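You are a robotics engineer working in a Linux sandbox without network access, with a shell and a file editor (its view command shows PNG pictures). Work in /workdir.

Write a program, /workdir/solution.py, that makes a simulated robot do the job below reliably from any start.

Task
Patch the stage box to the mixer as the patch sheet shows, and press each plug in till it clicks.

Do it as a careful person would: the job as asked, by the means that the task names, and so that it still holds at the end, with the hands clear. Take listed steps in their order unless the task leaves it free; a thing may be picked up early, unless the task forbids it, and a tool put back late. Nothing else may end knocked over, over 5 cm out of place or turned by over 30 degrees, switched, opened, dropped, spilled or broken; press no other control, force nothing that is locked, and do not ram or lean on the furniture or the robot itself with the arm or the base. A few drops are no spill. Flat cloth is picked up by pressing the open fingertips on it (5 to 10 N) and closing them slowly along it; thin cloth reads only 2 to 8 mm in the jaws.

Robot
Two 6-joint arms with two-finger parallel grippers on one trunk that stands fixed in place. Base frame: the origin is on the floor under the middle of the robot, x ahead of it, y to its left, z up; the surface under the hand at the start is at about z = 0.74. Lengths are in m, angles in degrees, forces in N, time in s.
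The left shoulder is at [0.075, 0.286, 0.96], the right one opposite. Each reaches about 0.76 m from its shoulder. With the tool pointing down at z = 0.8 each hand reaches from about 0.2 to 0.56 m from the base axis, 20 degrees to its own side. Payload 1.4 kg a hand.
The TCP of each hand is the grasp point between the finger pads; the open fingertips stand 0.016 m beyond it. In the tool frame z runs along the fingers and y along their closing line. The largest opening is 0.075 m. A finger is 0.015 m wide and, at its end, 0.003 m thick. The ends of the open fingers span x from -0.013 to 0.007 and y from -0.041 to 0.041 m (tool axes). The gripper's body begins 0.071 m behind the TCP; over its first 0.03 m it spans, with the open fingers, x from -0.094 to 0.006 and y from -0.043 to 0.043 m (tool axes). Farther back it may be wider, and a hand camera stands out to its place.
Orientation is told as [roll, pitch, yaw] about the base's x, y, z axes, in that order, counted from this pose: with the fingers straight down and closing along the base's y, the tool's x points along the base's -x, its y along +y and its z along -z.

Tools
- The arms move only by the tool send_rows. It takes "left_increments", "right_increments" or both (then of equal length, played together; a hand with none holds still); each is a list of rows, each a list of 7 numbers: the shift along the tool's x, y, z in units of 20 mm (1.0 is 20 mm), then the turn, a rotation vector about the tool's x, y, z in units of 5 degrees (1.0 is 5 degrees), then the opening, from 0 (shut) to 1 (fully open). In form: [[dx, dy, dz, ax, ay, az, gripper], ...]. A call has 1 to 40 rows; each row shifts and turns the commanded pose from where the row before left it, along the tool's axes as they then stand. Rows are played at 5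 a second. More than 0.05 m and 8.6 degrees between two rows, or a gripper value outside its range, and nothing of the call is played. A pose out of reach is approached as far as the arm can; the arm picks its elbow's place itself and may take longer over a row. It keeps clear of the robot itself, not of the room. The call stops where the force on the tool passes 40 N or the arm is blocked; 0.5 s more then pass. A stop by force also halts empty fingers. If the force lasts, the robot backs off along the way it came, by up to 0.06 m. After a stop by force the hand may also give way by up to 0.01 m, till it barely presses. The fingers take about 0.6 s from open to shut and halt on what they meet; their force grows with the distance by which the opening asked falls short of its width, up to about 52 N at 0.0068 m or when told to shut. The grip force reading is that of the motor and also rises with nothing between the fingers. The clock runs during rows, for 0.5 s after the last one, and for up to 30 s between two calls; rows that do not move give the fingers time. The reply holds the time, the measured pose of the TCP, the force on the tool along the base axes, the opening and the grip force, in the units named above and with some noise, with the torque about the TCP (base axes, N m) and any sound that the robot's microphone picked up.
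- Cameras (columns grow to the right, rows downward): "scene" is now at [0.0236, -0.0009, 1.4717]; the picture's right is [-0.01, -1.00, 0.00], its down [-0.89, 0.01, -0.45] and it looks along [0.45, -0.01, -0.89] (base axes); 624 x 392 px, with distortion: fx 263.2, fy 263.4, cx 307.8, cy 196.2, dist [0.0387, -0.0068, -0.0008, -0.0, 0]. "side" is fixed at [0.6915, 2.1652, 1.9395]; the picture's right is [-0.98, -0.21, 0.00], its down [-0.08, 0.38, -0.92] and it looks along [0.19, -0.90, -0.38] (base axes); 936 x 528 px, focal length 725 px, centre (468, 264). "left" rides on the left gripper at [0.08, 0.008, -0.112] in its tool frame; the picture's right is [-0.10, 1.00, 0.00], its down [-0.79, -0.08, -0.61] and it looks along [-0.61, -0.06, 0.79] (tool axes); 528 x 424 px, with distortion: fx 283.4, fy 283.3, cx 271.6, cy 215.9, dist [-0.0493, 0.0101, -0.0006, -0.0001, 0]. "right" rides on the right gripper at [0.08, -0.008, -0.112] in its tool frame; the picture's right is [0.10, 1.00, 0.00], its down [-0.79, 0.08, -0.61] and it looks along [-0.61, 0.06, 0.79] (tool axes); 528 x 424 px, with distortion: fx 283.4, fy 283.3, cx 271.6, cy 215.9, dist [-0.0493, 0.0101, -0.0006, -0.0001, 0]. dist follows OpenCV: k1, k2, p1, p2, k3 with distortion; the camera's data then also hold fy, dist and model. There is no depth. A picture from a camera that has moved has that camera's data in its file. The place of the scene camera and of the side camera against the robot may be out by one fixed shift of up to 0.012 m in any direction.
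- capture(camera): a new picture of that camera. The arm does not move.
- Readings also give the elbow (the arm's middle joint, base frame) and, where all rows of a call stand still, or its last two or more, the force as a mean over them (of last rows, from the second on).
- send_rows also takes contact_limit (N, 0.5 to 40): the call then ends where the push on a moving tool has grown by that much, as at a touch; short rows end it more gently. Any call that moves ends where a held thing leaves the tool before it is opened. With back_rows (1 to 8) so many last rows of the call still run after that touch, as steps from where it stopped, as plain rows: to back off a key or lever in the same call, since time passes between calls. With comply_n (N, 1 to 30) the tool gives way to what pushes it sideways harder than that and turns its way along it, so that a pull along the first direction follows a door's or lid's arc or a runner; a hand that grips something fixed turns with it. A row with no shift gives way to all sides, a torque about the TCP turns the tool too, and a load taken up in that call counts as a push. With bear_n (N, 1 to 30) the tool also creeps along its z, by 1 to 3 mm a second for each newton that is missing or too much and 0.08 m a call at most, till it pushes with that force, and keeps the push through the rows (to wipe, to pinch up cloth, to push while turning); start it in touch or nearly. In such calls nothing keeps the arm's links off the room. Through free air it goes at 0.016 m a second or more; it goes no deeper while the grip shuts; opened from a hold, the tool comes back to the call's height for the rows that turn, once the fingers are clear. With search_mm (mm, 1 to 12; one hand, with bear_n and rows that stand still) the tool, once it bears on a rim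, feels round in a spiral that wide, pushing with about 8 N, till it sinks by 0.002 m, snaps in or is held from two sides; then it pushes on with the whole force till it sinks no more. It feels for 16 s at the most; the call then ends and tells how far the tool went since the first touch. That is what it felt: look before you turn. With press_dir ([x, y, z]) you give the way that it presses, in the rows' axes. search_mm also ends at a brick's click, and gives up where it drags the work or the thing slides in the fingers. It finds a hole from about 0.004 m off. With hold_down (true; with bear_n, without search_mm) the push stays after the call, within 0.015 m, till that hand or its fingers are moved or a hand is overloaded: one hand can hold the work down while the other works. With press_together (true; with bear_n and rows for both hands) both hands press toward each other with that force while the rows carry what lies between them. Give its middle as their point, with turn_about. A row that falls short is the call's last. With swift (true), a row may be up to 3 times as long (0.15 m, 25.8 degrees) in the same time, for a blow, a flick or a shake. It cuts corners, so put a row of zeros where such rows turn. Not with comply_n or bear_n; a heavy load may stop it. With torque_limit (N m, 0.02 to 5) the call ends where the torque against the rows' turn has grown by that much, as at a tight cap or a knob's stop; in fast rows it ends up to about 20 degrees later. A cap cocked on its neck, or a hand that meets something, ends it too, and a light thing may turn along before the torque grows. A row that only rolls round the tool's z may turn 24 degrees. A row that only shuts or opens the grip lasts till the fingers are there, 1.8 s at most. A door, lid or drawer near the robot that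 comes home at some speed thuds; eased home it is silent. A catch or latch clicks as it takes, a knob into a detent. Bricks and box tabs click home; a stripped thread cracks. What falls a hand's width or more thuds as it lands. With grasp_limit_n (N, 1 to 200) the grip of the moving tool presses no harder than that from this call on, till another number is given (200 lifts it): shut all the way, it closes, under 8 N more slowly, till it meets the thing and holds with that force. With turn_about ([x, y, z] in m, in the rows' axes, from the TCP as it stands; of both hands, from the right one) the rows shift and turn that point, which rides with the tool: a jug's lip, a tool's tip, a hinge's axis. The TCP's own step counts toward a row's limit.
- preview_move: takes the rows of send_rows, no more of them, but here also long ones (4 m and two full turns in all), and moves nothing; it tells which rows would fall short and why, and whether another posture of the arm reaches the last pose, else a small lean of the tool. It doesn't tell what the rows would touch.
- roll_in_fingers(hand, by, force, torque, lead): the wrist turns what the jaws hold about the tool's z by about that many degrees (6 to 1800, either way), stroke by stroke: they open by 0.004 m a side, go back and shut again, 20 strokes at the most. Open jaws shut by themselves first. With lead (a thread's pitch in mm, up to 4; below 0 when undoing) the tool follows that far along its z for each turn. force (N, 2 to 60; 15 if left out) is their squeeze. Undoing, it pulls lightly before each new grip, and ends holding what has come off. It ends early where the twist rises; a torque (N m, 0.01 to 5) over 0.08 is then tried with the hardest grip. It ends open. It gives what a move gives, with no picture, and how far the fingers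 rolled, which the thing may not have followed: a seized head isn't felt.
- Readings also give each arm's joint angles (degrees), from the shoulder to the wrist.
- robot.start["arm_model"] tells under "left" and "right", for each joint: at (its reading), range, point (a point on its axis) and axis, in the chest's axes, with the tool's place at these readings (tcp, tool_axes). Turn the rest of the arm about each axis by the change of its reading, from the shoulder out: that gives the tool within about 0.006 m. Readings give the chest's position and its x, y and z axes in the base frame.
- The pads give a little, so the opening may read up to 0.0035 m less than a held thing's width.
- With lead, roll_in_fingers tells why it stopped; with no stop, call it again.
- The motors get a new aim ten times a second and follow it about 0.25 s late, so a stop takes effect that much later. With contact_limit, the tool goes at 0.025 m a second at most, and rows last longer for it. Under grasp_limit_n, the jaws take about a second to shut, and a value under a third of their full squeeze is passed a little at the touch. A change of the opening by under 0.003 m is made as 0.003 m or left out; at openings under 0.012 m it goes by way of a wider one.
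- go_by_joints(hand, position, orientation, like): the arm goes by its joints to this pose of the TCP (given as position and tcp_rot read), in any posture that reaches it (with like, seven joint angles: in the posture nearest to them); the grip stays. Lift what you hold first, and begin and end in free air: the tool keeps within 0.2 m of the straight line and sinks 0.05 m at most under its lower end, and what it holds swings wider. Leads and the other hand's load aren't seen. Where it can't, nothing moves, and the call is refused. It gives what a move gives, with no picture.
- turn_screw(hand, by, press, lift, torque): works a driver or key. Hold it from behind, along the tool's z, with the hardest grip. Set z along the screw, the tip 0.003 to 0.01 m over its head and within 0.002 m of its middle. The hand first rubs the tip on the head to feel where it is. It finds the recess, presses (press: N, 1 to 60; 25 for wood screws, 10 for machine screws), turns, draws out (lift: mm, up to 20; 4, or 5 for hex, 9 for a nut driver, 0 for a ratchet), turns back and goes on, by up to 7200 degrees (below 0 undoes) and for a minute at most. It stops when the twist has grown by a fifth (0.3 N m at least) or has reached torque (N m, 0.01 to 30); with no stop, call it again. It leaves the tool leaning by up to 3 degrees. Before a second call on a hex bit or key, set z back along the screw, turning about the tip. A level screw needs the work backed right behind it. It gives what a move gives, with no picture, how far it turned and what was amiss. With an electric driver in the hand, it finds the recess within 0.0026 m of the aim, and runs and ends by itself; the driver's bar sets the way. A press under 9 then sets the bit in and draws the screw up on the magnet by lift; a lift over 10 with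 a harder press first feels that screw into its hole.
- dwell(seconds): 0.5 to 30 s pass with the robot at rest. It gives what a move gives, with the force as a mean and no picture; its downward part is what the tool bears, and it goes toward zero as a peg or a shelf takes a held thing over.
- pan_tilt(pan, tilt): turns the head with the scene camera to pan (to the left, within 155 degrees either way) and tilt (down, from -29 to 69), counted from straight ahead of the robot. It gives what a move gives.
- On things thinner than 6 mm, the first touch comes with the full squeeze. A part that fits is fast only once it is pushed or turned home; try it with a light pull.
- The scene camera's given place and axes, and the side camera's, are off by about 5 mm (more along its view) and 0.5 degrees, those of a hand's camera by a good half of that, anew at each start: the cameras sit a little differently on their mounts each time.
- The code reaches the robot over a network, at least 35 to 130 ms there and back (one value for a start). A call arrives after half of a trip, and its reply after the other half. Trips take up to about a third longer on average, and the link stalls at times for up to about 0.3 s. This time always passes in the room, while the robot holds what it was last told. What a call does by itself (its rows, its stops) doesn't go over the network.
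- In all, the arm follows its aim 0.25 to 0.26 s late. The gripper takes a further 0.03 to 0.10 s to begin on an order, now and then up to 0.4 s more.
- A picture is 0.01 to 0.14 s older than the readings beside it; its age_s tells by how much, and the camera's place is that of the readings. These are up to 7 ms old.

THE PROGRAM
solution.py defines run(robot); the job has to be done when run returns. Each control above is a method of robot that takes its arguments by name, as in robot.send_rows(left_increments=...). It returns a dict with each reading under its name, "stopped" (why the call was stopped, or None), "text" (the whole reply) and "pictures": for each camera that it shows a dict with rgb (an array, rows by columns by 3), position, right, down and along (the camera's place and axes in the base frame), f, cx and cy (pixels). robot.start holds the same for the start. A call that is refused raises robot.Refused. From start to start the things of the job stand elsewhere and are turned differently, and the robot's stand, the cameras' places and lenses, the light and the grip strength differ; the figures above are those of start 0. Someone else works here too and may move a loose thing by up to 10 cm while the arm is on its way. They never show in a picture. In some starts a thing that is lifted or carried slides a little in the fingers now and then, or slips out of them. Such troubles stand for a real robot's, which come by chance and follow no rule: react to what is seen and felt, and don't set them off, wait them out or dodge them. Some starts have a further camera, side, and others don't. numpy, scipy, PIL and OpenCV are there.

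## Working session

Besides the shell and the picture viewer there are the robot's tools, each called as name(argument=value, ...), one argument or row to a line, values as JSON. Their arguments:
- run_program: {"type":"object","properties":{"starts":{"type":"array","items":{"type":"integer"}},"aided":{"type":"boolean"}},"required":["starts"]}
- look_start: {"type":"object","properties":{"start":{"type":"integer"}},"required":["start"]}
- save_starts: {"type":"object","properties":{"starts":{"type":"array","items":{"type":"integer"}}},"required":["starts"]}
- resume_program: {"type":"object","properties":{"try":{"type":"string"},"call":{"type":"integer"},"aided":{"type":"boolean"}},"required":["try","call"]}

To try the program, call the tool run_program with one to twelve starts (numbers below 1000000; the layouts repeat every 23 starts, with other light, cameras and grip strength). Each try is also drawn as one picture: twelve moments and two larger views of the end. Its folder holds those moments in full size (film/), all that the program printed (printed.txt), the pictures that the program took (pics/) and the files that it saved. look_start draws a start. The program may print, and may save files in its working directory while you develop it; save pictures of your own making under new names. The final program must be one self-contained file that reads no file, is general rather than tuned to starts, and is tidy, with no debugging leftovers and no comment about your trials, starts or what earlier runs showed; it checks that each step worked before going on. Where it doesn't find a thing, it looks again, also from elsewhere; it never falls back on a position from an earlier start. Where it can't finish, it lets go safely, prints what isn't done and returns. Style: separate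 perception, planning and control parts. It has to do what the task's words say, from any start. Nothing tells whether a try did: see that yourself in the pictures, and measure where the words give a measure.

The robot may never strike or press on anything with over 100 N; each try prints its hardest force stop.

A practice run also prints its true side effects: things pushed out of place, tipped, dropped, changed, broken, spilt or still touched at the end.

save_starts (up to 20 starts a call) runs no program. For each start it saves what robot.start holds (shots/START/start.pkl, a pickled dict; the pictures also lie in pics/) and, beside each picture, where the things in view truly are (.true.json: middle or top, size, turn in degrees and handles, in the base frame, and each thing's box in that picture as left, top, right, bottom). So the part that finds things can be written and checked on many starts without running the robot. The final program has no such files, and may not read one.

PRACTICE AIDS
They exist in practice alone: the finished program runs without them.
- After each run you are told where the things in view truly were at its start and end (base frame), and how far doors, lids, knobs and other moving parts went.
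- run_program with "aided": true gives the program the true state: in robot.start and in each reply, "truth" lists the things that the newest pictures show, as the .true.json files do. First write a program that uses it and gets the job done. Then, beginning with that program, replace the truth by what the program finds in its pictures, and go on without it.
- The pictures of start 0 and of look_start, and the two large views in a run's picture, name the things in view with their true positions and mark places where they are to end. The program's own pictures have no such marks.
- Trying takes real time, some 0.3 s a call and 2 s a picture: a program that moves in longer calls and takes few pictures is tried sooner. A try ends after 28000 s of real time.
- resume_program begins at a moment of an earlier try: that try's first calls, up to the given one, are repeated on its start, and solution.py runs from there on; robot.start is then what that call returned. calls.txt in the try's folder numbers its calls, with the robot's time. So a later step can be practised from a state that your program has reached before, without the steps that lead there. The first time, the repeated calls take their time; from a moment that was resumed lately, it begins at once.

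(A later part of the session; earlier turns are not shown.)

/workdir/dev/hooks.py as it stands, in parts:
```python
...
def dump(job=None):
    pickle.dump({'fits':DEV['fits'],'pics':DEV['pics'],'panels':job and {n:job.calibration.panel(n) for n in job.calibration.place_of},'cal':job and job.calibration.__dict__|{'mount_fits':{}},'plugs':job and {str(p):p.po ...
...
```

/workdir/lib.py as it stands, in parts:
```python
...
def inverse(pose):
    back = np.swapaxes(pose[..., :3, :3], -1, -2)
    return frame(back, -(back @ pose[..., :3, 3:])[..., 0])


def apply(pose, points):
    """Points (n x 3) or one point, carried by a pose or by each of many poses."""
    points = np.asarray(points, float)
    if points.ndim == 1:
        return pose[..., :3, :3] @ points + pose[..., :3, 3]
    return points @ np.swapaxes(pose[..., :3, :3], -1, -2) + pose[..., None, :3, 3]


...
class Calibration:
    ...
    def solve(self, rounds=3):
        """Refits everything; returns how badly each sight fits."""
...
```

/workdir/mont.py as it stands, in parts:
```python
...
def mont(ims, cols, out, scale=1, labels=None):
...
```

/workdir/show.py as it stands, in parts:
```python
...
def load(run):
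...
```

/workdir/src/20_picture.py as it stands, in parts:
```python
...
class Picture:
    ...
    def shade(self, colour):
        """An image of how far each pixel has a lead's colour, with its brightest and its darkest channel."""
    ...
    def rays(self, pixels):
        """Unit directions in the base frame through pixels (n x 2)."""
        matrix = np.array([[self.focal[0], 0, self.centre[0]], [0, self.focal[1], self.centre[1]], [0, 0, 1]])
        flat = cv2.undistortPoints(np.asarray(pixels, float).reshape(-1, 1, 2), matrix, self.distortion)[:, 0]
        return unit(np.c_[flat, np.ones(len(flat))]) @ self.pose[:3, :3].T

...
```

```bash
cd /workdir && cat src/80_job.py
```

```text
# ======================================================================================================================
# The job
# ======================================================================================================================

PARKING = {hand: solve_joints(hand, frame(tool_rotation(0, -10, 0), (0.27, 0.4 * SIDE[hand], 1.02)))[0] for hand in HANDS}
CALIBRATION_VIEWS = [(0.26, (0, -5, 0)), (0.21, (-20, -30, -25)), (0.22, (15, 10, -70)), (0.22, (-15, 5, 35)),
                     (0.2, (10, -40, 10))]
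END_ON, STEEP = 22 * DEG, 0.62
SIDES = np.arange(36) * 10 * DEG


class Plug:
    """One end of a lead: its socket, its last known pose, and the odds of its stripe being on each side of that pose."""

    def __init__(self, colour, kind, socket_name):
        self.colour, self.kind, self.panel = colour, kind, PANEL_OF[kind]
        self.index = SOCKET_NAMES[self.panel].index(socket_name)
        self.pose, self.odds, self.partner = None, np.ones(len(SIDES)), None
        self.setbacks, self.failed_grasps = 0, []

    def __str__(self):
        return f"{self.colour} {self.kind} plug"

    def socket(self, calibration):
        return socket_pose(calibration.panel(self.panel), self.index)

    def middle(self):
        return apply(self.pose, 22 * MM * Z)

    def mismatch(self, fit):
        """Below 0 where a fit of the lead's colour looks like this end rather than the other."""
        looks = np.nan_to_num(fit.front - SILVER) * (10 if self.kind == "female" else -10)
        near = self.pose is not None and np.linalg.norm(fit.pose[:3, 3] - self.pose[:3, 3]) < 0.015
        return max(looks, -1.5) - 0.7 * near + 2 * (1 - fit.share)

    def note(self, fit, picture, afresh=False):
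        """Takes in a fit. Where it shows no stripe, the pose is rolled to where the stripe most likely is."""
        self.pose = fit.pose
        if fit.with_stripe:
            self.odds = np.where(SIDES == 0, 1, 0.002)
            return
        outward = -ring(SIDES)
        points = STRIPE_RADIUS * outward[:, None] + np.linspace(*STRIPE, 6)[:, None] * Z
        shown = picture.shows(apply(fit.pose, points.reshape(-1, 3))).reshape(len(SIDES), -1).mean(1)
        shown *= np.clip((outward @ unit(apply(inverse(fit.pose), picture.pose[:3, 3]) - points.mean((0, 1))) - 0.3) / 0.3, 0, 1)
        odds = (1 if afresh else self.odds) * (1 - 0.97 * shown ** 2)
        best = (np.exp(3 * np.cos(SIDES - SIDES[:, None])) @ odds).argmax()
        self.pose, self.odds = fit.pose @ frame(turn(SIDES[best] * Z)), np.roll(odds, -best)


class Job:
    """Carries out the patch, one plug after the other."""

    def __init__(self, robot):
        self.calibration = Calibration()
        self.arms = Arms(robot, self.calibration)
        self.room = Room(self.calibration)
        self.plugs, self.random = [], np.random.default_rng(0)
        self.hand = self.held = self.leash = None

    # ---- getting about

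    def posture(self, hand):
        return Posture(hand, self.arms.joints(hand), self.arms.opening(hand), self.held if hand == self.hand else None)

    def travel(self, hand, joints, opening=None):
        """Goes to joint angles by a free way; the fingers are set first."""
        if np.abs(joints - self.arms.joints(hand)).max() < 1.5 * DEG and opening is None:
            return
        if opening is not None:
            self.arms.grip(hand, opening)
        load = (self.held, self.leash) if hand == self.hand else ()
        route = plan_route(self.room, hand, self.arms.joints(hand), joints, self.arms.opening(hand), self.posture(OTHER[hand]), *load)
        self.arms.travel(hand, route, 0.7 if load else 1.0)

    def travel_to(self, hand, pose, opening=None):
        self.travel(hand, solve_joints(hand, pose)[0], opening)

    def park(self, hand):
        self.travel(hand, PARKING[hand])

    def view(self, hand, target, distance, orientation, opening=None):
        """A picture of a point, with the tool about at an orientation that is given as for the left hand."""
        self.park(OTHER[hand])
        rotation = tool_rotation(*np.multiply(orientation, (SIDE[hand], 1, SIDE[hand])))
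        joints, cost = plan_view(self.room, hand, np.asarray(target), distance, rotation, self.posture(OTHER[hand]))
        if cost == np.inf:
            raise Trouble(f"the {hand} hand cannot look there")
        self.travel(hand, joints, opening)
        return self.arms.picture(hand)

    def look_down(self, target, distance, wobble=0.0):
        """A picture from above, by the nearer hand or by the one that holds a plug."""
        hand = self.hand or HANDS[int(target[1] < self.mixer_row()[1] / 2)]
        out = target - arm_base(hand)
        orientation = (0, 8, SIDE[hand] * np.arctan2(out[1], out[0]) / DEG) + self.random.normal(0, wobble, 3) * (1, 1, 2)
        return self.view(hand, target, distance, orientation, None if self.hand else FULL_OPENING)

    def sweep(self, hints, spread, count):
        """Yields pictures that cover more and more of the table, beginning round the hinted points."""
        points = box_corners(np.arange(0.17, 0.68, 0.03), np.arange(-0.75, 0.75, 0.03), [self.calibration.table() + 0.01])
        points = points[self.room.sheet.gap(points) > 0]
        odds = (1 + (np.linalg.norm((points[:, None] - hints)[..., :2], axis=-1).min(1) / spread) ** 2) ** -2.0
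        nearness = np.exp(-((points[:, None] - points) ** 2).sum(-1) / 0.07 ** 2)
        for _ in range(count):
            aim = (nearness @ odds).argmax()
            odds *= 1 - 0.7 * nearness[aim]
            try:
                picture = self.look_down(points[aim], 0.3)
            except Trouble:
                continue
            yield picture
            seen = np.all([picture.shows(points + 0.03 * way) for way in (X, -X, Y, -Y)], 0)
            odds *= 1 - 0.98 * (seen & (unit(picture.pose[:3, 3] - points)[:, 2] > STEEP))

    # ---- the panels

    def mixer_row(self):
        """The middle of the mixer's sockets, as far as it is known yet."""
        for name, behind in zip(PANELS, (0, 0.12)):
            if name in self.calibration.place_of:
                return apply(self.calibration.panel(name), -behind * X)
        return np.array([0.4, -0.05, NOMINAL_TABLE + PANEL_HEIGHT])

    def sight_panels(self, picture, names=PANELS, leeway=0.01):
        """Looks for panels anywhere in a picture. Returns whether all were found."""
        fits = {name: find_panel(picture, name, self.calibration.table() + PANEL_HEIGHT) for name in names}
        for name, fit in fits.items():
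            if fit is not None:
                moved = name not in self.calibration.place_of or separation(self.calibration.panel(name), fit.pose)[0] > leeway
                self.calibration.add_sight(picture.hand, picture.read, picture.pose, name, fit, moved)
        if any(fits.values()):
            self.calibration.solve()
        return all(fits.values())

    def calibrate(self):
        """Shows the panels to each hand's camera from several sides."""
        for hand in HANDS:
            pictures = []
            for distance, orientation in CALIBRATION_VIEWS * 3:
                lost = len(pictures) > 0 and len(self.calibration.sights[hand]) < len(pictures)
                target = self.mixer_row() + (0.02, 0.02 * SIDE[hand], 0) + lost * self.random.uniform(-1, 1, 3) * (0.06, 0.15, 0)
                try:
                    pictures.append(self.view(hand, target, distance + 0.05 * lost, orientation, FULL_OPENING))
                except Trouble:
                    continue
                self.sight_panels(pictures[-1], leeway=0.045 if len(self.calibration.sights[hand]) < 5 else 0.02)
                if len(self.calibration.place_of) == len(PANELS):
                    self.room.keep_off_sheet()
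                    if len(pictures) >= len(CALIBRATION_VIEWS) and len(self.calibration.sights[hand]) >= 6:
                        break
            else:
                raise Trouble(f"the {hand} hand's camera does not find the mixer and the stage box")
            self.calibration.mount_fits[hand] = fit_mount(hand, pictures)
            self.calibration.solve()

    def find_panel_again(self, name):
        for wobble in (0, 10, 15, 20):
            target = apply(self.calibration.panel(name), -0.02 * X) + self.random.normal(0, wobble * 2 * MM, 3) * (1, 1, 0)
            if self.sight_panels(self.look_down(target, 0.25, wobble), [name], leeway=3 * MM):
                return

    def panels_in_place(self, picture):
        """Checks the panels that a picture shows enough of, and looks for any that is not where it was."""
        for name in PANELS:
            fit = fit_panel(picture, name, self.calibration.panel(name), 5 * MM, 2 * DEG)
            steep = unit(picture.pose[:3, 3] - fit.pose[:3, 3])[2] > 0.5
            if steep and fit.expected > 60 and (fit.share < 0.35 or separation(self.calibration.panel(name), fit.pose)[0] > 0.012):
                self.find_panel_again(name)

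    # ---- finding plugs

    def loose_plugs(self):
        return [plug for plug in self.plugs if plug not in self.room.seated]

    def scan(self, picture, colours, near=None):
        """Notes the loose plugs of some colours that a picture shows (within 0.15 of a point), and returns them."""
        found, table, eye = [], self.calibration.table(), picture.pose[:3, 3]

        def worth_trying(spot):
            ray = picture.rays([spot])[0]
            return (-ray[2] > STEEP and all(np.linalg.norm(np.cross(band - eye, ray)) > 0.015 for band in seated)
                    and (near is None or np.linalg.norm(np.cross(near - eye, ray)) < 0.15))

        for colour in colours:
            seated = [apply(plug.socket(self.calibration), AT_BAND[:3, 3]) for plug in self.room.seated if plug.colour == colour]
            ends = [plug for plug in self.loose_plugs() if plug.colour == colour]
            fits = find_plugs(picture, colour, table, worth_trying) if ends else []
            for plug, fit in sorted(((plug, fit) for plug in ends for fit in fits), key=lambda pair: pair[0].mismatch(pair[1])):
                if plug not in found and fit in fits and plug.mismatch(fit) < (0 if len(ends) == 2 else 1.3):
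                    plug.note(fit, picture, afresh=True)
                    found.append(plug)
                    fits.remove(fit)
        return found

    def survey(self):
        beside_mixer = apply(self.calibration.panel("mixer"), [(-0.07, y, 0) for y in (-0.29, 0.26, 0.4)])
        for picture in self.sweep(beside_mixer, 0.15, 8):
            self.scan(picture, {plug.colour for plug in self.plugs if plug.pose is None})
            if all(plug.pose is not None for plug in self.plugs):
                break

    def look_closely(self, plug):
        """Looks where a plug is thought to lie, and at what lies round it. Returns whether it is there."""
        target = plug.middle()
        target[2] = min(target[2], self.room.ground(target) + 0.03)
        try:
            picture = self.look_down(target, 0.22, min(6 * plug.setbacks, 15))
        except Trouble:
            return False
        found = self.scan(picture, HUES, target)
        self.panels_in_place(picture)
        return plug in found and np.linalg.norm(plug.middle() - target) < 0.06

    def locate(self, plug):
        """Ends with the plug's pose known from a close look."""
        for _ in range(2):
            before = plug.pose
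            if before is not None and self.look_closely(plug):
                return
            if plug.pose is before:
                break
        hints = [end.middle() for end in (plug, plug.partner) if end.pose is not None] or [self.mixer_row()]
        for picture in self.sweep(np.array(hints[:1]), 0.1 + 0.04 * plug.setbacks, 10):
            if plug in self.scan(picture, [plug.colour]) and self.look_closely(plug):
                return
        raise Trouble(f"the {plug} is nowhere to be seen")

    def refit(self, plug, picture, shifts, turns, about=AT_BAND, with_nose=True):
        """Follows a plug into a new picture; returns its pose with the roll it had, or None if it is not there."""
        before = plug.pose
        if abs(unit(picture.pose[:3, 3] - plug.middle()) @ before[:3, 2]) > np.cos(END_ON):
            return before
        fit = fit_plug(picture, plug.colour, plug.kind, before, springs(shifts, turns, about), with_nose)
        if not fit.good():
            return None
        plug.note(fit, picture)
        return unrolled(fit.pose, before)

    # ---- handling a plug

    def trailed(self, plug, point):
        """Where a plug's tail will be once the other end of its cord has been taken to a point."""
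        tail = apply(plug.pose, TAIL * Z)
        slack = np.sqrt(max((CORD_LENGTH - 0.06) ** 2 - (point[2] - tail[2]) ** 2, 0.01))
        way = (point - tail) * (1, 1, 0)
        return tail + unit(way) * max(np.linalg.norm(way) - slack, 0)

    def planner(self, plug):
        partner, socket = plug.partner, plug.socket(self.calibration)
        if partner in self.room.seated:
            self.leash = apply(partner.socket(self.calibration), TAIL * Z)
        else:
            self.leash = self.trailed(plug if partner.pose is None else partner, apply(socket, (TAIL + 0.03) * Z))
        return GraspPlanner(self.room, socket, self.leash, plug.setbacks)

    def neighbours(self, plug):
        others = [other for other in self.loose_plugs() if other is not plug and other.pose is not None]
        return np.array([apply(other.pose, PLUG_SPINE) for other in others]).reshape(-1, 3)

    def check_grip(self, plug):
        if not self.arms.holds_plug(self.hand):
            raise Trouble(f"the {plug} is not in the {self.hand} hand")

    def study_grasp(self, plug, picture=None, with_nose=True):
        """Sees how the plug sits in the hand that holds it. Returns whether it was seen."""
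        self.check_grip(plug)
        picture = picture or self.arms.picture(self.hand)
        plug.pose = picture.tool @ inverse(self.held)
        across = unit(self.held[:3, 1] * (1, 1, 0))
        pinch = frame(np.c_[np.cross(across, Z), across, Z], self.held[2, 3] * Z)
        seen = any(self.refit(plug, picture, (give * MM, 1 * MM, give * MM), (2 * DEG, 2.4 * give * DEG, 10 * DEG), pinch,
                              with_nose) is not None for give in (2.5, 7))
        self.held = inverse(plug.pose) @ picture.tool
        return seen

    def close_in(self, plug, hand, pose, grasp, tolerance):
        """From the backed-off pose, takes the open fingers round a plug, looking once more on the way, and shuts them."""
        self.arms.settle(hand, pose @ grasp @ shift(z=-22 * MM), 2 * MM, tries=2)
        seen = self.refit(plug, self.arms.picture(hand), 2 * MM, (2 * DEG, 2 * DEG, 10 * DEG))
        if seen is None:
            raise Trouble(f"the {plug} is no longer before the {hand} hand")
        self.arms.settle(hand, unrolled(seen, pose) @ grasp, tolerance, tries=3)
        self.arms.grip(hand, 0)

    def let_go(self, hand):
        if hand == self.hand:
            self.hand = self.held = None
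        self.arms.grip(hand, max(self.arms.grips[hand], LEAVING_OPENING))
        self.arms.move(hand, self.arms.tool(hand) @ shift(z=-BACK_OFF))

    def pull_aside(self, plug, hand, way):
        """Lifts a plug by its pinched cord and lays it down again, nose first, a level shift away."""
        start, tail = self.arms.tool(hand), unit(plug.pose[:3, 2] * (1, 1, 0))
        down = way + (self.calibration.table() + PLUG_RADIUS + 5 * MM - apply(plug.pose, TAIL * Z)[2]) * Z
        high = (self.calibration.table() + 0.13 - start[2, 3]) * Z
        for offset in (high, high + way - 0.05 * tail, down + 0.06 * Z - 0.05 * tail, down):
            self.arms.move(hand, frame(position=offset) @ start)
        plug.pose = frame(position=down) @ plug.pose
        self.let_go(hand)

    def pick(self, plug):
        self.locate(plug)
        planner, neighbours = self.planner(plug), self.neighbours(plug)
        options = planner.picks(plug.pose, neighbours, plug.failed_grasps)
        if not options:
            raise Trouble(f"no hand can take the {plug} where it lies")
        _, hand, grasp, opening = options[0]
        self.park(OTHER[hand])
        self.travel_to(hand, plug.pose @ grasp @ shift(z=-BACK_OFF), opening)
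        plug.failed_grasps.append(grasp)
        pose = self.refit(plug, self.arms.picture(hand), 4 * MM, (4 * DEG, 4 * DEG, 15 * DEG))
        if pose is None:
            raise Trouble(f"the {plug} is no longer where it was")
        self.close_in(plug, hand, pose, grasp, 1.2 * MM)
        if holds_cord(grasp):
            return self.pull_aside(plug, hand, planner.way_aside(plug.pose, neighbours))
        self.hand, self.held = hand, inverse(plug.pose) @ self.arms.tool(hand)
        self.check_grip(plug)
        self.arms.move(hand, shift(z=0.06) @ self.arms.tool(hand))
        self.study_grasp(plug)
        plug.failed_grasps.clear()

    def put_down(self, plug):
        hand = self.hand
        now = self.arms.tool(hand) @ inverse(self.held)
        pose = self.planner(plug).resting_place(hand, self.held, now, self.neighbours(plug))
        self.travel_to(hand, shift(z=0.03) @ pose @ self.held)
        self.arms.move(hand, pose @ self.held)
        plug.pose = pose
        self.let_go(hand)

    def hand_over(self, plug, planner):
        giver, taker, near = self.hand, OTHER[self.hand], None
        for _ in range(4):
            grasp, near = planner.next_hand_over(giver, self.held, near)
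            self.park(taker)
            self.travel_to(giver, near @ self.held)
            self.study_grasp(plug)
            self.travel_to(taker, plug.pose @ grasp @ shift(z=-BACK_OFF), TAKING_OPENING)
            pose = self.refit(plug, self.arms.picture(taker), 5 * MM, (3 * DEG, 3 * DEG, 15 * DEG))
            if pose is None:
                raise Trouble(f"the {taker} hand does not see the {plug}")
            roll = inverse(pose) @ plug.pose
            self.held = inverse(roll) @ self.held
            if planner.cost_to_go(taker, inverse(roll) @ grasp) < planner.cost_to_go(taker, grasp) + 0.8:
                break
            near = near @ roll
        self.close_in(plug, taker, pose, grasp, 1.2 * MM)
        if not self.arms.holds_plug(taker):
            raise Trouble(f"the {taker} hand missed the {plug}")
        self.hand, self.held = taker, inverse(plug.pose) @ self.arms.tool(taker)
        self.let_go(giver)
        self.study_grasp(plug)

    # ---- plugging in

    def sight_socket(self, plug, touching=False):
        """Sees the held plug and its socket in one picture. Returns the socket's pose and where the nose's tip is in it."""
        picture, nose = self.arms.picture(self.hand), -NOSE_LENGTH[plug.kind] * Z
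        if not self.study_grasp(plug, picture, with_nose=False):
            raise Trouble(f"the {plug} is not seen in the {self.hand} hand")
        panel = self.calibration.panel(plug.panel)
        if touching:
            panel = frame(position=apply(plug.pose, nose + 2 * MM * Z) - socket_pose(panel, plug.index)[:3, 3]) @ panel
        fit = fit_panel(picture, plug.panel, panel, 3.5 * MM, (1.5 if touching else 0.7) * DEG)
        if fit.share < 0.5 or fit.count < 30:
            raise PanelMoved(f"the {plug.panel} is not where it was")
        socket = socket_pose(fit.pose, plug.index)
        return socket, apply(inverse(socket) @ plug.pose, nose)

    def hover(self, plug, socket, height):
        back, nose = inverse(self.held), NOSE_LENGTH[plug.kind]
        self.arms.settle(self.hand, socket @ shift(z=nose + height) @ self.held, 0.7 * MM, apply(back, -nose * Z), back[:3, 2], 7)

    def press(self, plug, socket, held, depth, force):
        """Presses the plug along its socket. Returns whether it clicked."""
        nose = NOSE_LENGTH[plug.kind]
        self.arms.push(self.hand, socket @ shift(z=nose - depth) @ held, apply(inverse(held), -nose * Z), -force * Z)
        return self.arms.heard_click()

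    def try_socket(self, plug, aside):
        """Lines the nose up over the socket, or a little aside, and presses it in if it enters. Returns whether it is home."""
        nose = NOSE_LENGTH[plug.kind]
        self.hover(plug, self.sight_socket(plug)[0], 8 * MM)
        socket = self.sight_socket(plug)[0]
        for _ in range(3):
            self.hover(plug, socket @ shift(*aside), 2.5 * MM)
            socket, tip = self.sight_socket(plug)
            if np.linalg.norm(tip[:2] - aside) < 1.3 * MM:
                break
        socket, held = socket @ shift(*aside), self.held
        self.arms.move(self.hand, socket @ shift(z=nose - 1.5 * MM) @ held, 0.1)
        clicked, depths = False, []
        for force in (3, 8):
            clicked = clicked or self.press(plug, socket, held, 2 * MM, force)
            depths += [] if clicked else [-self.sight_socket(plug, touching=True)[1][2]]
        entered = clicked or depths[1] > 2.5 * MM or depths[1] - depths[0] > 0.8 * MM
        for force in range(10, 41, 4) if entered else ():
            clicked = clicked or self.press(plug, socket, held, nose, force)
        self.press(plug, socket, held, nose if entered else 0, 0)
        if self.sight_socket(plug)[1][2] < -nose + (3.5 if clicked else 1.5) * MM:
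            return True
        self.arms.move(self.hand, socket @ shift(z=nose + 0.01) @ held, 0.3)
        return False

    def insert(self, plug):
        hand, above = self.hand, shift(z=NOSE_LENGTH[plug.kind] + 0.02)
        self.park(OTHER[hand])
        self.travel_to(hand, plug.socket(self.calibration) @ above @ self.held)
        try:
            for aside in (0, 0, 2 * MM, -2 * MM, 4 * MM, -4 * MM):
                if self.try_socket(plug, aside * unit(self.held[:2, 2])):
                    break
            else:
                raise Trouble(f"the {plug} does not go in")
        except Trouble as trouble:
            if self.arms.holds_plug(hand):
                self.arms.move(hand, plug.socket(self.calibration) @ above @ self.held, 0.3)
                if isinstance(trouble, PanelMoved):
                    self.find_panel_again(plug.panel)
            raise
        self.room.seated.append(plug)
        if plug.partner.pose is not None and plug.partner not in self.room.seated:
            plug.partner.pose = frame(position=self.leash - apply(plug.partner.pose, TAIL * Z)) @ plug.partner.pose
        self.let_go(hand)

    # ---- the whole job

    def advance(self, plug):
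        """Takes the next step toward a plug's socket."""
        if self.hand is None:
            return self.pick(plug)
        planner = self.planner(plug)
        if planner.insertion_cost(self.hand, self.held) < 3.5:
            return self.insert(plug)
        if planner.cost_to_go(self.hand, self.held) < np.inf:
            return self.hand_over(plug, planner)
        self.put_down(plug)

    def recover(self, plug):
        """Draws back each hand that does not hold the plug."""
        if self.hand is not None:
            plug.pose = self.arms.tool(self.hand) @ inverse(self.held)
        for hand in HANDS:
            if hand != self.hand or not self.arms.holds_plug(hand):
                if self.arms.grips[hand] < FULL_OPENING and np.abs(self.arms.joints(hand) - PARKING[hand]).max() > 3 * DEG:
                    self.let_go(hand)

    def patch(self, plug):
        """Works on a plug till it is in, or till it lies on the table after some setbacks."""
        limit, in_hand = plug.setbacks + 3, 0
        for steps in range(40):
            if plug in self.room.seated or self.hand is None and (plug.setbacks >= limit or steps >= 12):
                return
            try:
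                in_hand = 0 if self.hand is None else in_hand
                self.put_down(plug) if self.hand and (in_hand % 4 == 3 or steps >= 16) else self.advance(plug)
            except Trouble as trouble:
                print(f"{plug}: {trouble}")
                plug.setbacks, in_hand = plug.setbacks + 1, in_hand + 1
                self.recover(plug)
        raise Trouble(f"the {plug} can be neither plugged in nor put down")

    def awkwardness(self, plug):
        """The sort key for what to do next. The camera passes low over the mixer while a plug goes into the stage
        box, so those come first; and first of all the ones that lie free and drag no other along."""
        cost = 0.0
        if plug.pose is not None:
            neighbours = self.neighbours(plug)
            cost += ramp(np.linalg.norm(apply(plug.pose, PLUG_SPINE)[:, None] - neighbours, axis=-1).min(0, initial=1), 0.05, 0.02).sum()
            end = plug if plug.partner.pose is None or plug.partner in self.room.seated else plug.partner
            cost += 10 * np.linalg.norm(end.middle() - plug.socket(self.calibration)[:3, 3])
        return plug.setbacks // 6, KINDS.index(plug.kind), plug.setbacks // 3, plug.pose is None, cost

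    def patch_all(self):
        for _ in range(6 * len(self.plugs)):
            waiting = [plug for plug in self.loose_plugs() if plug.setbacks < 12]
            if waiting:
                self.patch(min(waiting, key=self.awkwardness))
```

```bash
cd /workdir && cat dev/hooks.py dev/x1.py dev/x5.py dev/ed.py show.py mont.py lg.sh build.py
```

```text
import pickle, time, traceback
np.set_printoptions(precision=1,suppress=True,linewidth=220)
DEV={'n':0,'call':0,'fits':[],'truth':{},'pics':{},'depth':0}
SC=np.r_[[1000]*3,[1/DEG]*3]
def desc(g):
    z=g[:3,2];b=np.arccos(-z[2])/DEG*(1 if g[2,0]<0 else -1);c=apply(g,CAMERA_MOUNT['left'][:3,3]*[1,0,1])
    return '%s%.0f b%.0f f%.0f'%('R' if holds_rear(g) else 'N',apply(g,8*MM*Z)[2]*1000,b,np.arctan2(z[1],z[0])/DEG)
def say(*a): print(' '*DEV['depth']+' '.join(str(x) for x in a))
class Spy:
    def __init__(s,r): s.r=r;s.start=r.start;s.Refused=r.Refused
    def capture(s,camera):
        r=s.r.capture(camera=camera);DEV['n']+=1;DEV['call']+=1
        for t in r.get('truth',[]): DEV['truth'][t['name']]=t
        return r
    def send_rows(s,**k):
        if DEV.get('preview') and len(list(k.values())[0])>4:
            t=s.r.preview_move(**{a:b for a,b in k.items() if 'incr' in a})['text'];DEV['call']+=1
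            if 'short' in t or DEV['preview']==1: say('PREVIEW',t[:600]);DEV['preview']=2
        r=s.r.send_rows(**k);DEV['call']+=1
        h='left' if 'left_increments' in k else 'right'
        extra=[l for l in r['text'].split('\n') if l.strip() and not l.startswith(('left','right','chest','head','clock'))]
        F=np.array(r[h+'_contact_force'])
        if extra or r['stopped'] or len(k)>1 or np.linalg.norm(F)>18: say('#%d'%DEV['call'],h,{a:b for a,b in k.items() if 'incr' not in a and a!='press_dir'},'t%.0f'%r['clock'],'F',F,'w',r[h+'_gripper_width'],'STOP' if r['stopped'] else '',r['stopped'] or '',extra)
        return r
    def __getattr__(s,n): return getattr(s.r,n)
def wrap(cls,name,after=None,before=None):
    f=getattr(cls,name)
    def g(self,*a,**k):
        if before: say('>',name,before(self,*a,**k));DEV['depth']+=1
        try: r=f(self,*a,**k)
        finally:
            if before: DEV['depth']-=1
        if after:
            t=after(self,r,*a,**k)
            if t: say(name,t)
        return r
    setattr(cls,name,g)
def _pic(self,p,hand):
    p.n=DEV['n'];DEV['pics'][p.n]=dict(pose=p.pose,grippers=p.grippers,hand=hand,call=DEV['call'],read=p.read,focal=p.focal,centre=p.centre,distortion=p.distortion)
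wrap(Arms,'picture',_pic)
_fp=fit_plug
def fit_plug(picture,colour,kind,prior,stiff,*a,**k):
    f=_fp(picture,colour,kind,prior,stiff,*a,**k)
    if kind:
        DEV['fits'].append(('plug',picture.n,picture.pose,colour,kind,f.pose,f.with_stripe,prior,stiff))
        say('pic%d %s fit'%(picture.n,picture.hand),colour,kind,'share %.2f n%.0f sc%.1f fr%.2f st%d'%(f.share,f.count,f.score,f.front,f.with_stripe),step_between(prior,f.pose)*SC,'' if f.good() else 'BAD')
    return f
_fps=find_plugs
def find_plugs(picture,colour,*a):
    r=_fps(picture,colour,*a)
    for f in r:
        DEV['fits'].append(('plug',picture.n,picture.pose,colour,f.kind() or 'female',f.pose,f.with_stripe,None,None));say(' found',colour,f.kind(),'fr%.2f s%.2f n%.0f sc%.1f st%d'%(f.front,f.share,f.count,f.score,f.with_stripe),f.pose[:3,3]*1000,f.pose[:3,2])
    return r
def _scan(self,r,p,*a):
    o=[]
    for pl in r:
        t=DEV['truth'].get(str(pl));o.append('%s%s%s%s'%(pl.colour[0],pl.kind[0],(pl.middle()*1000).round().astype(int),'' if not t else 'e%.0f'%(1000*np.linalg.norm(pl.middle()-t['centre']))))
    return 'pic%d '%p.n+' '.join(o)
wrap(Job,'scan',_scan)
_fpa=fit_panel
def fit_panel(picture,name,pose,a,b):
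    f=_fpa(picture,name,pose,a,b)
    if b<=2*DEG:
        DEV['fits'].append(('panel',picture.n,picture.pose,name,f.pose));say('pic%d'%picture.n,name,'share %.2f n%.0f/%.0f'%(f.share,f.count,f.expected),step_between(pose,f.pose)*SC)
    return f
for _n in ('pick','insert','hand_over','locate','put_down','pull_aside','recover','try_socket'): wrap(Job,_n,before=lambda s,p,*a,**k:'%s call%d t%.0f cpu%.0f'%(p,DEV['call'],s.arms.reading['clock'],time.process_time()))
wrap(Job,'study_grasp',lambda s,r,p,*a,**k:'%s %s w%.1f'%(s.hand,desc(s.held),s.arms.opening(s.hand)*1000))
wrap(Job,'sight_socket',lambda s,r,p,*a,**k:'tip %s tilt %s F %s'%(r[1]*1000,step_between(r[0],p.pose)[3:]/DEG,s.arms.force(s.hand)))
wrap(GraspPlanner,'picks',lambda s,r,*a:['%.1f %s %s o%.0f'%(c,h,desc(g),o*1000) for c,h,g,o in r[:2]] or 'none')
wrap(GraspPlanner,'next_hand_over',lambda s,r,g,held,*a:'%s at %s gap %.0f'%(desc(r[0]),(r[1][:3,3]*1000).round(),grasps_gap(g,held,r[0][None])[0]*1000))
wrap(Arms,'settle',lambda s,r,h,goal,*a,**k:'%s'%(step_between(goal,s.tool(h))*SC))
wrap(Arms,'follow',lambda s,r,h,path,*a,**k:'' if r else 'FAILED %s miss %s goal %s q %s now %s'%(h,step_between(forward(h,path[-1]),s.tool(h))*SC,forward(h,path[-1])[:3,3]*1000,s.calibration.read_joints(h,path[-1])/DEG,s._read_joints(h)/DEG))
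def dump(job=None):
    pickle.dump({'fits':DEV['fits'],'pics':DEV['pics'],'panels':job and {n:job.calibration.panel(n) for n in job.calibration.place_of},'cal':job and job.calibration.__dict__|{'mount_fits':{}},'plugs':job and {str(p):p.pose for p in job.plugs}},open('log.pkl','wb'))
SHEET={'red':('A','3'),'blue':('B','1'),'yellow':('C','6'),'green':('E','2'),'orange':('F','5')}
def setup(robot):
    job=Job(Spy(robot))
    for c,(a,b) in SHEET.items():
        f,m=Plug(c,'female',a),Plug(c,'male',b);f.partner,m.partner=m,f;job.plugs+=[f,m]
    return job

def whole(robot,order):
    job=setup(robot)
    try:
        job.calibrate()
        for kind in KINDS:
            for col in order[kind]:
                p=[p for p in job.plugs if p.colour==col and p.kind==kind][0]
                job.patch(p);print('RESULT',p,p in job.room.seated,p.setbacks)
        for h in HANDS: job.park(h)
    except Exception: print(traceback.format_exc())
    print('SEATED',len(job.room.seated),[(str(p),p.setbacks,p in job.room.seated) for p in job.plugs if p.setbacks or p not in job.room.seated])
    dump()

for _n in ('find_panel_again','survey','calibrate'): wrap(Job,_n,before=lambda s,*a,**k:'%s call%d t%.0f cpu%.0f'%(a,DEV['call'],s.arms.reading['clock'],time.process_time()))
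wrap(Calibration,'add_sight',lambda s,r,hand,read,cam,name,fit,moved:'pic%d %s %s s%.2f %s %s'%(DEV['n'],hand,name,fit.share,fit.pose[:3,3]*1000,'NEW PLACE' if moved else ''))
def run(robot):
    whole(robot,{'female':('blue','green','yellow','orange','red'),'male':('red','orange','blue','green','yellow')})
def run(robot):
    job=setup(robot)
    try:
        job.calibrate()
        sb=job.calibration.panel('stage box');print('stage',sb[:3,3],'mixer',job.calibration.panel('mixer')[:3,3]);DEV['stage']=sb
        for hand,y,d,o in (('right',0,.38,(0,-48,0)),('left',0.05,.36,(0,-45,0)),('left',0.1,.27,(0,-40,0))):
            job.view(hand,apply(sb,np.array([.17,y,.07])),d,o,FULL_OPENING);print('sheet pic',DEV['n'])
        job.survey()
        print('missing',[str(p) for p in job.plugs if p.pose is None],'cpu',time.process_time())
        print([(str(p),job.awkwardness(p)[-1].round(1)) for p in sorted(job.plugs,key=job.awkwardness) if p.pose is not None])
    except Exception: print(traceback.format_exc())
    dump(job)

def sub(path,*pairs):
    s=open(path).read()
    for a,b in pairs:
        assert s.count(a)==1,(path,a,s.count(a))
        s=s.replace(a,b)
    open(path,'w').write(s)
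def between(path,a,b,new):
    s=open(path).read();i=s.index(a);j=s.index(b,i) if b else len(s)
    open(path,'w').write(s[:i]+new+s[j:])
"""python3 show.py RUN pics... [-s scale] [-c cols] [-z (crop round the fit)] [-r raw]"""
from lib import *
import pickle,sys,glob,json
from mont import mont
def load(run):
    d=glob.glob(f'runs/{int(run):03d}_start*')[0] if str(run).isdigit() else glob.glob(f'runs/{run}*')[0]
    L=pickle.load(open(d+'/log.pkl','rb'))
    files=sorted((f for f in glob.glob(d+'/pics/*.png') if not f.split('/')[-1].startswith('000')),key=lambda f:int(f.split('/')[-1].split('_')[0]))
    files=[f for f in files if f.endswith(('left.png','right.png'))]
    def pic(n):
        f=files[n-1];j=json.load(open(f[:-4]+'.json'));m=L['pics'][n]
        p=Picture(dict(rgb=cv2.imread(f)[...,::-1],f=m['focal'][0],fy=m['focal'][1],cx=m['centre'][0],cy=m['centre'][1],dist=m['distortion'],right=X,down=Y,along=Z,position=np.zeros(3)))
        p.pose,p.grippers,p.hand,p.read,p.n=m['pose'],m['grippers'],m['hand'],m['read'],n;p.tool=p.grippers[0][1]
        return p
    return L,pic,d
def dots(im,px,sc,col):
    for q in px: cv2.circle(im,tuple(int(round(x)) for x in np.clip((q+.5)*sc-.5,-50,5000)),1,col,-1)
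if __name__=='__main__':
    a=sys.argv[2:];opt=lambda k,d:float(a.pop(a.index(k)+1)) if k in a else d
    sc=opt('-s',1.5);cols=int(opt('-c',2));zoom='-z' in a;raw='-r' in a
    ns=[]
    for x in a:
        if x[0]!='-': ns+=list(range(int(x.split(':')[0]),int(x.split(':')[-1])+1))
    L,pic,d=load(sys.argv[1]);ims=[]
    for n in ns:
        p=pic(n);im=cv2.resize(np.ascontiguousarray(p.rgb[...,::-1]),None,fx=sc,fy=sc,interpolation=cv2.INTER_CUBIC);c=np.array([264,150])
        for f in L['fits']:
            if f[1]!=n: continue
            p.pose=f[2]
            if f[0]=='plug':
                if not raw: dots(im,p.project(apply(f[5],plug_edges(p,f[5],f[3],f[4],f[6])[:,:3])),sc,(255,0,255))
                if f[7] is not None:
                    c=p.project(apply(f[7],20*MM*Z))
                    if not raw: dots(im,p.project(apply(f[7],np.linspace(-.011,.057,8)[:,None]*Z)),sc,(0,255,255))
            elif not raw: dots(im,p.project(apply(f[4],PANEL_EDGES[f[3]][:,:3])),sc,(0,255,0))
        if zoom:
            x,y=(np.clip(c,(110,110),(418,314))*sc).astype(int);r=int(110*sc);im=im[y-r:y+r,x-r:x+r]
        ims.append(im)
    mont(ims,cols,'v/a.png',1,[f'{n} {L["pics"][n]["hand"]}' for n in ns])
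import sys, cv2, numpy as np
def mont(ims, cols, out, scale=1, labels=None):
    ims=[cv2.resize(i,None,fx=scale,fy=scale,interpolation=cv2.INTER_CUBIC if scale>1 else cv2.INTER_AREA) for i in ims]
    h=max(i.shape[0] for i in ims); w=max(i.shape[1] for i in ims)
    rows=(len(ims)+cols-1)//cols
    o=np.zeros((rows*h,cols*w,3),np.uint8)
    for k,i in enumerate(ims):
        if i.ndim==2: i=cv2.cvtColor(i,cv2.COLOR_GRAY2BGR)
        y,x=(k//cols)*h,(k%cols)*w
        o[y:y+i.shape[0],x:x+i.shape[1]]=i
        if labels: cv2.putText(o,str(labels[k]),(x+3,y+16),0,0.55,(0,255,255),2)
    cv2.imwrite(out,o)
if __name__=='__main__':
    out,cols,scale=sys.argv[1],int(sys.argv[2]),float(sys.argv[3])
    fs=sys.argv[4:]
    mont([cv2.imread(f) for f in fs],cols,out,scale,[f.split('/')[-1][:-4] if 'shots' not in f else f.split('/')[1] for f in fs])
#!/bin/bash
# lg.sh RUN_START : overview
f=$(ls -d runs/$1*)/printed.txt
grep -nE "^ *> (pick|hand_over|insert|put_down|pull_clear|try_socket)|plug: |RESULT|FAILED|STOP|heard|picks|next_hand|Error|SEATED|BAD" $f | sed -E 's/ +/ /g; s/ plug//; s/cpu[0-9]+//' | cut -c1-${2:-150}
import glob,sys
parts=[open(f).read() for f in sorted(glob.glob('/workdir/src/*.py'))]
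src=''.join(parts).rstrip()+'\n'
open('/workdir/lib.py','w').write(src)
extra=''.join('\n\n'+open(f).read() for f in sys.argv[1:] if f!='-')
if len(sys.argv)>1: open('/workdir/solution.py','w').write(src+extra)
```

```bash
cd /workdir && python3 build.py && cat > t37.py <<'EOF'
from show import *
ims=[];lab=[]
for s in (0,8,19):
    L,pic,d=load(f'018_start{s}')
    for n in (11,12,13):
        ims.append(np.ascontiguousarray(pic(n).rgb[...,::-1]));lab.append(f'{s} {n}')
mont(ims,3,'v/a.png',1,lab)
EOF
python3 t37.py; ls runs/ | tail -12
```

```text
013_start0
014_start0
015_start0
016_start0
017_start0
017_start6
018_start0
018_start11
018_start14
018_start19
018_start3
018_start8
```

View /workdir/v/a.png

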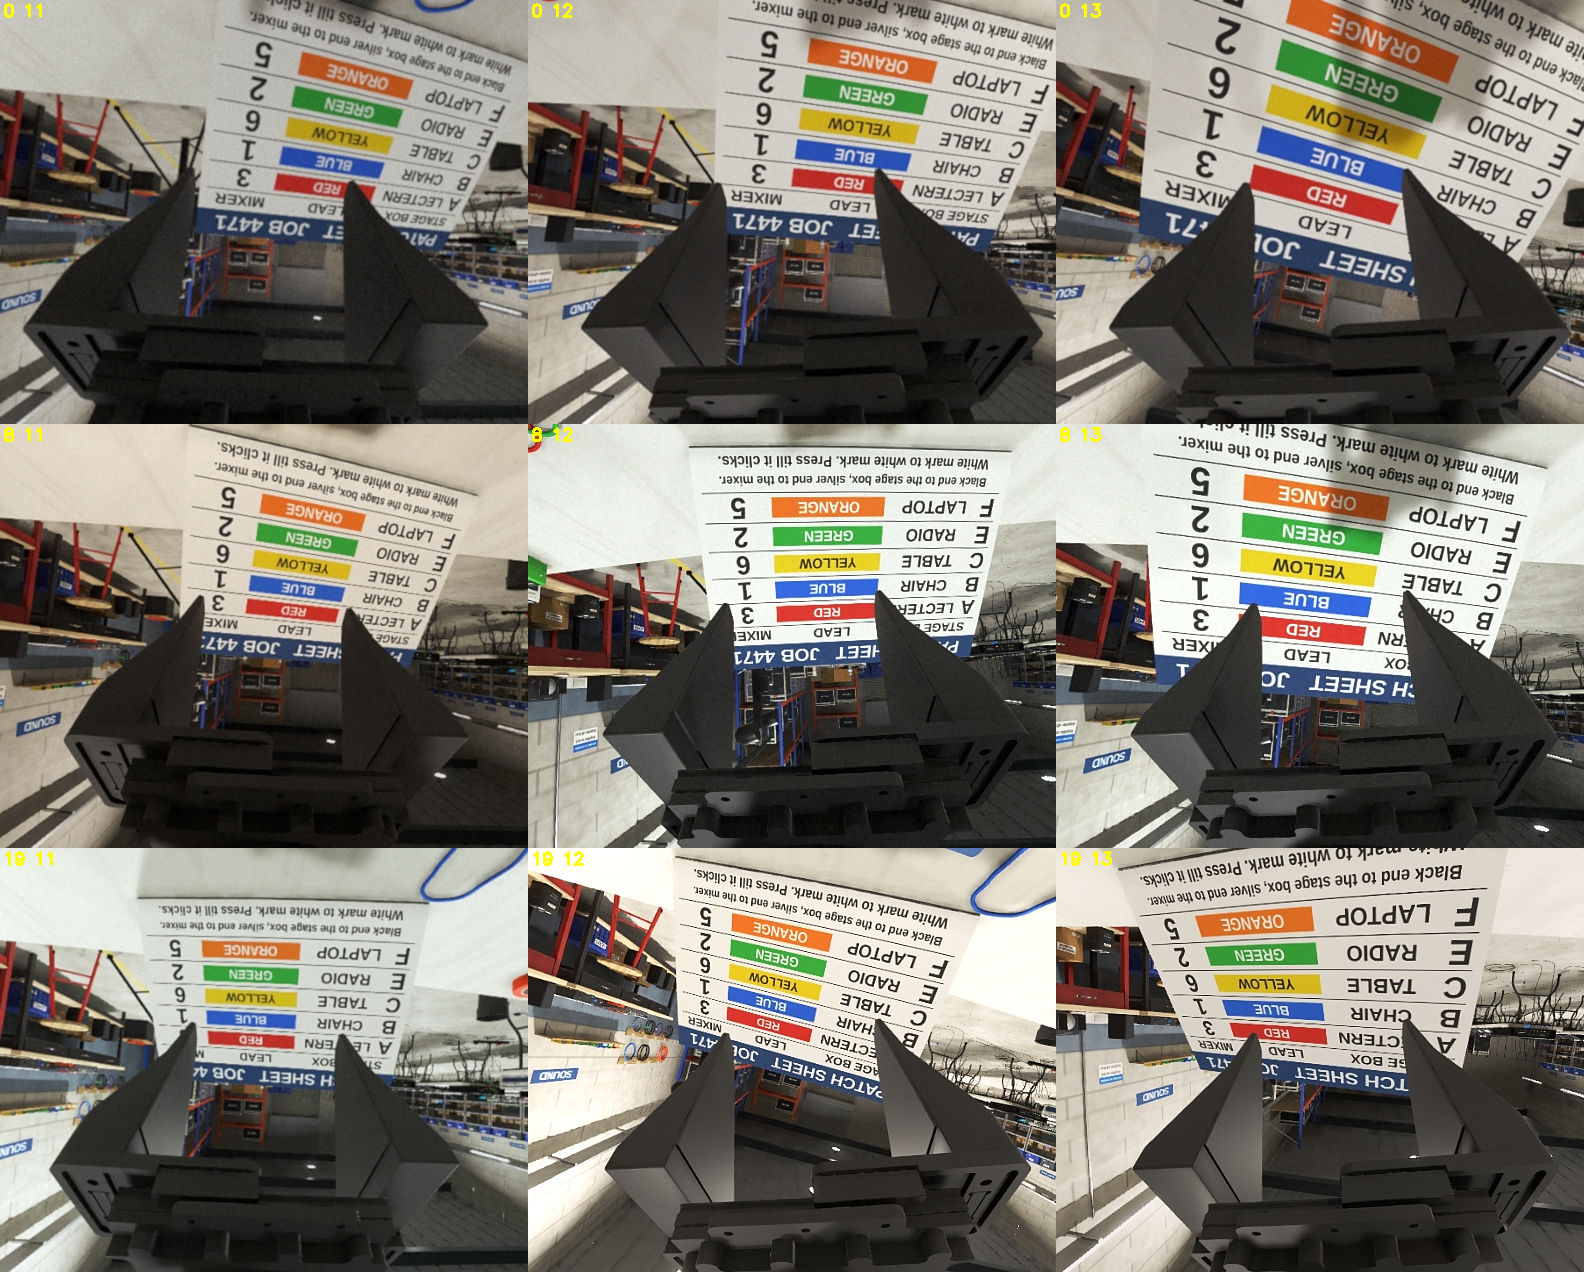

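```bash
cd /workdir && cat > t38.py <<'EOF'
from show import *
np.set_printoptions(precision=1,suppress=True,linewidth=200)
def quad(p,col):
    m=(p.shade(col)[...,0]>0.5).astype(np.uint8)
    m=cv2.morphologyEx(m,cv2.MORPH_CLOSE,np.ones((3,3),np.uint8))
    n,lab,st,cen=cv2.connectedComponentsWithStats(m)
    best=None
    for k in range(1,n):
        x,y,w,h,a=st[k]
        if 60<w<190 and a>600 and y<200 and 150<cen[k][0]<400 and (best is None or y<st[best][1]): best=k
    if best is None: return None
    pts=np.argwhere(lab==best)[:,::-1].astype(np.float32)
    h=cv2.convexHull(pts)
    for e in np.arange(1,8,.5):
        q=cv2.approxPolyDP(h,e,True)[:,0]
        if len(q)==4: break
    else: return None
    q=q[np.argsort(q[:,0])];l=q[:2][np.argsort(q[:2,1])];r=q[2:][np.argsort(q[2:,1])]
    return np.r_[l,r]
out={}
for s in (0,3,8,11,14,19):
    L,pic,d=load(f'018_start{s}');ps=[pic(n) for n in (11,12,13)];P={}
    for col in ('orange','green','yellow'):
        qs=[(p,quad(p,col)) for p in ps];qs=[x for x in qs if x[1] is not None]
        if len(qs)<2: continue
        pts=[]
        for k in range(4):
            A=np.zeros((3,3));b=np.zeros(3)
            for p,q in qs:
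                r=p.rays([q[k]])[0];M=np.eye(3)-np.outer(r,r);A+=M;b+=M@p.pose[:3,3]
            pts.append(np.linalg.solve(A,b))
        P[col]=np.array(pts)
    a=np.vstack(list(P.values()));c=a.mean(0);n=np.linalg.svd(a-c)[2][2];n*=-np.sign(n[0])
    sb=L['panels']['stage box']
    g=P['green']
    print(s,list(P),'n',n.round(3)*100,'lean',np.degrees(np.arcsin(n[2])).round(1),'yaw',np.degrees(np.arctan2(-n[1],-n[0])).round(1),'green',g.mean(0)*1000,'in sb',apply(inverse(sb),g.mean(0))*1000,'len',np.linalg.norm(g[:2].mean(0)-g[2:].mean(0)).round(4),'h',np.linalg.norm(g[::2].mean(0)-g[1::2].mean(0)).round(4),'pitch',[np.linalg.norm(P[k].mean(0)-g.mean(0)).round(4) for k in P], 'sb',sb[:3,3]*1000,np.degrees(np.arctan2(sb[1,0],sb[0,0])).round(1))
    out[s]=(g.mean(0),n)
pickle.dump(out,open('dev/sheet0.pkl','wb'))
EOF
python3 t38.py
```

```text
0 ['orange', 'green', 'yellow'] n [-96.4  17.9 -19.5] lean -11.3 yaw -10.5 green [668.3  -5.7 833.3] in sb [171.7 116.5  39.5] len 0.1489 h 0.0276 pitch [np.float64(0.0686), np.float64(0.0), np.float64(0.037)] sb [ 503.1 -131.2  793.8] 3.1
3 ['orange', 'green', 'yellow'] n [-83.1  28.1  48. ] lean 28.7 yaw -18.7 green [712.4 -10.9 828.3] in sb [150.5  16.4  34.9] len 0.1562 h 0.0221 pitch [np.float64(0.0387), np.float64(0.0), np.float64(0.038)] sb [562.3 -30.7 793.4] 1.3
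8 ['orange', 'green', 'yellow'] n [-70.2  16.8  69.2] lean 43.8 yaw -13.5 green [693.6 -34.  825.6] in sb [224.2  71.6  33.7] len 0.1538 h 0.0249 pitch [np.float64(0.0376), np.float64(0.0), np.float64(0.0395)] sb [ 471.5 -111.6  791.9] 1.5
11 ['orange', 'green', 'yellow'] n [-79.1  29.5  53.6] lean 32.4 yaw -20.5 green [745.8 -28.3 827. ] in sb [179.7  29.5  34. ] len 0.1581 h 0.0244 pitch [np.float64(0.0397), np.float64(0.0), np.float64(0.0377)] sb [566.1 -58.  793. ] 0.1
14 ['orange', 'green', 'yellow'] n [-72.9 -20.1  65.4] lean 40.9 yaw 15.4 green [ 844.  -148.9  812.3] in sb [ 287.8 -118.    18.4] len 0.1783 h 0.0345 pitch [np.float64(0.0478), np.float64(0.0), np.float64(0.04)] sb [564.4 -12.9 793.9] -3.6
19 ['orange', 'green', 'yellow'] n [-88.2  -9.   46.2] lean 27.5 yaw 5.8 green [ 853.  -173.9  829. ] in sb [269.  -9.  34.] len 0.148 h 0.026 pitch [np.float64(0.0376), np.float64(0.0), np.float64(0.0409)] sb [ 584.3 -159.3  794.9] -1.2
```

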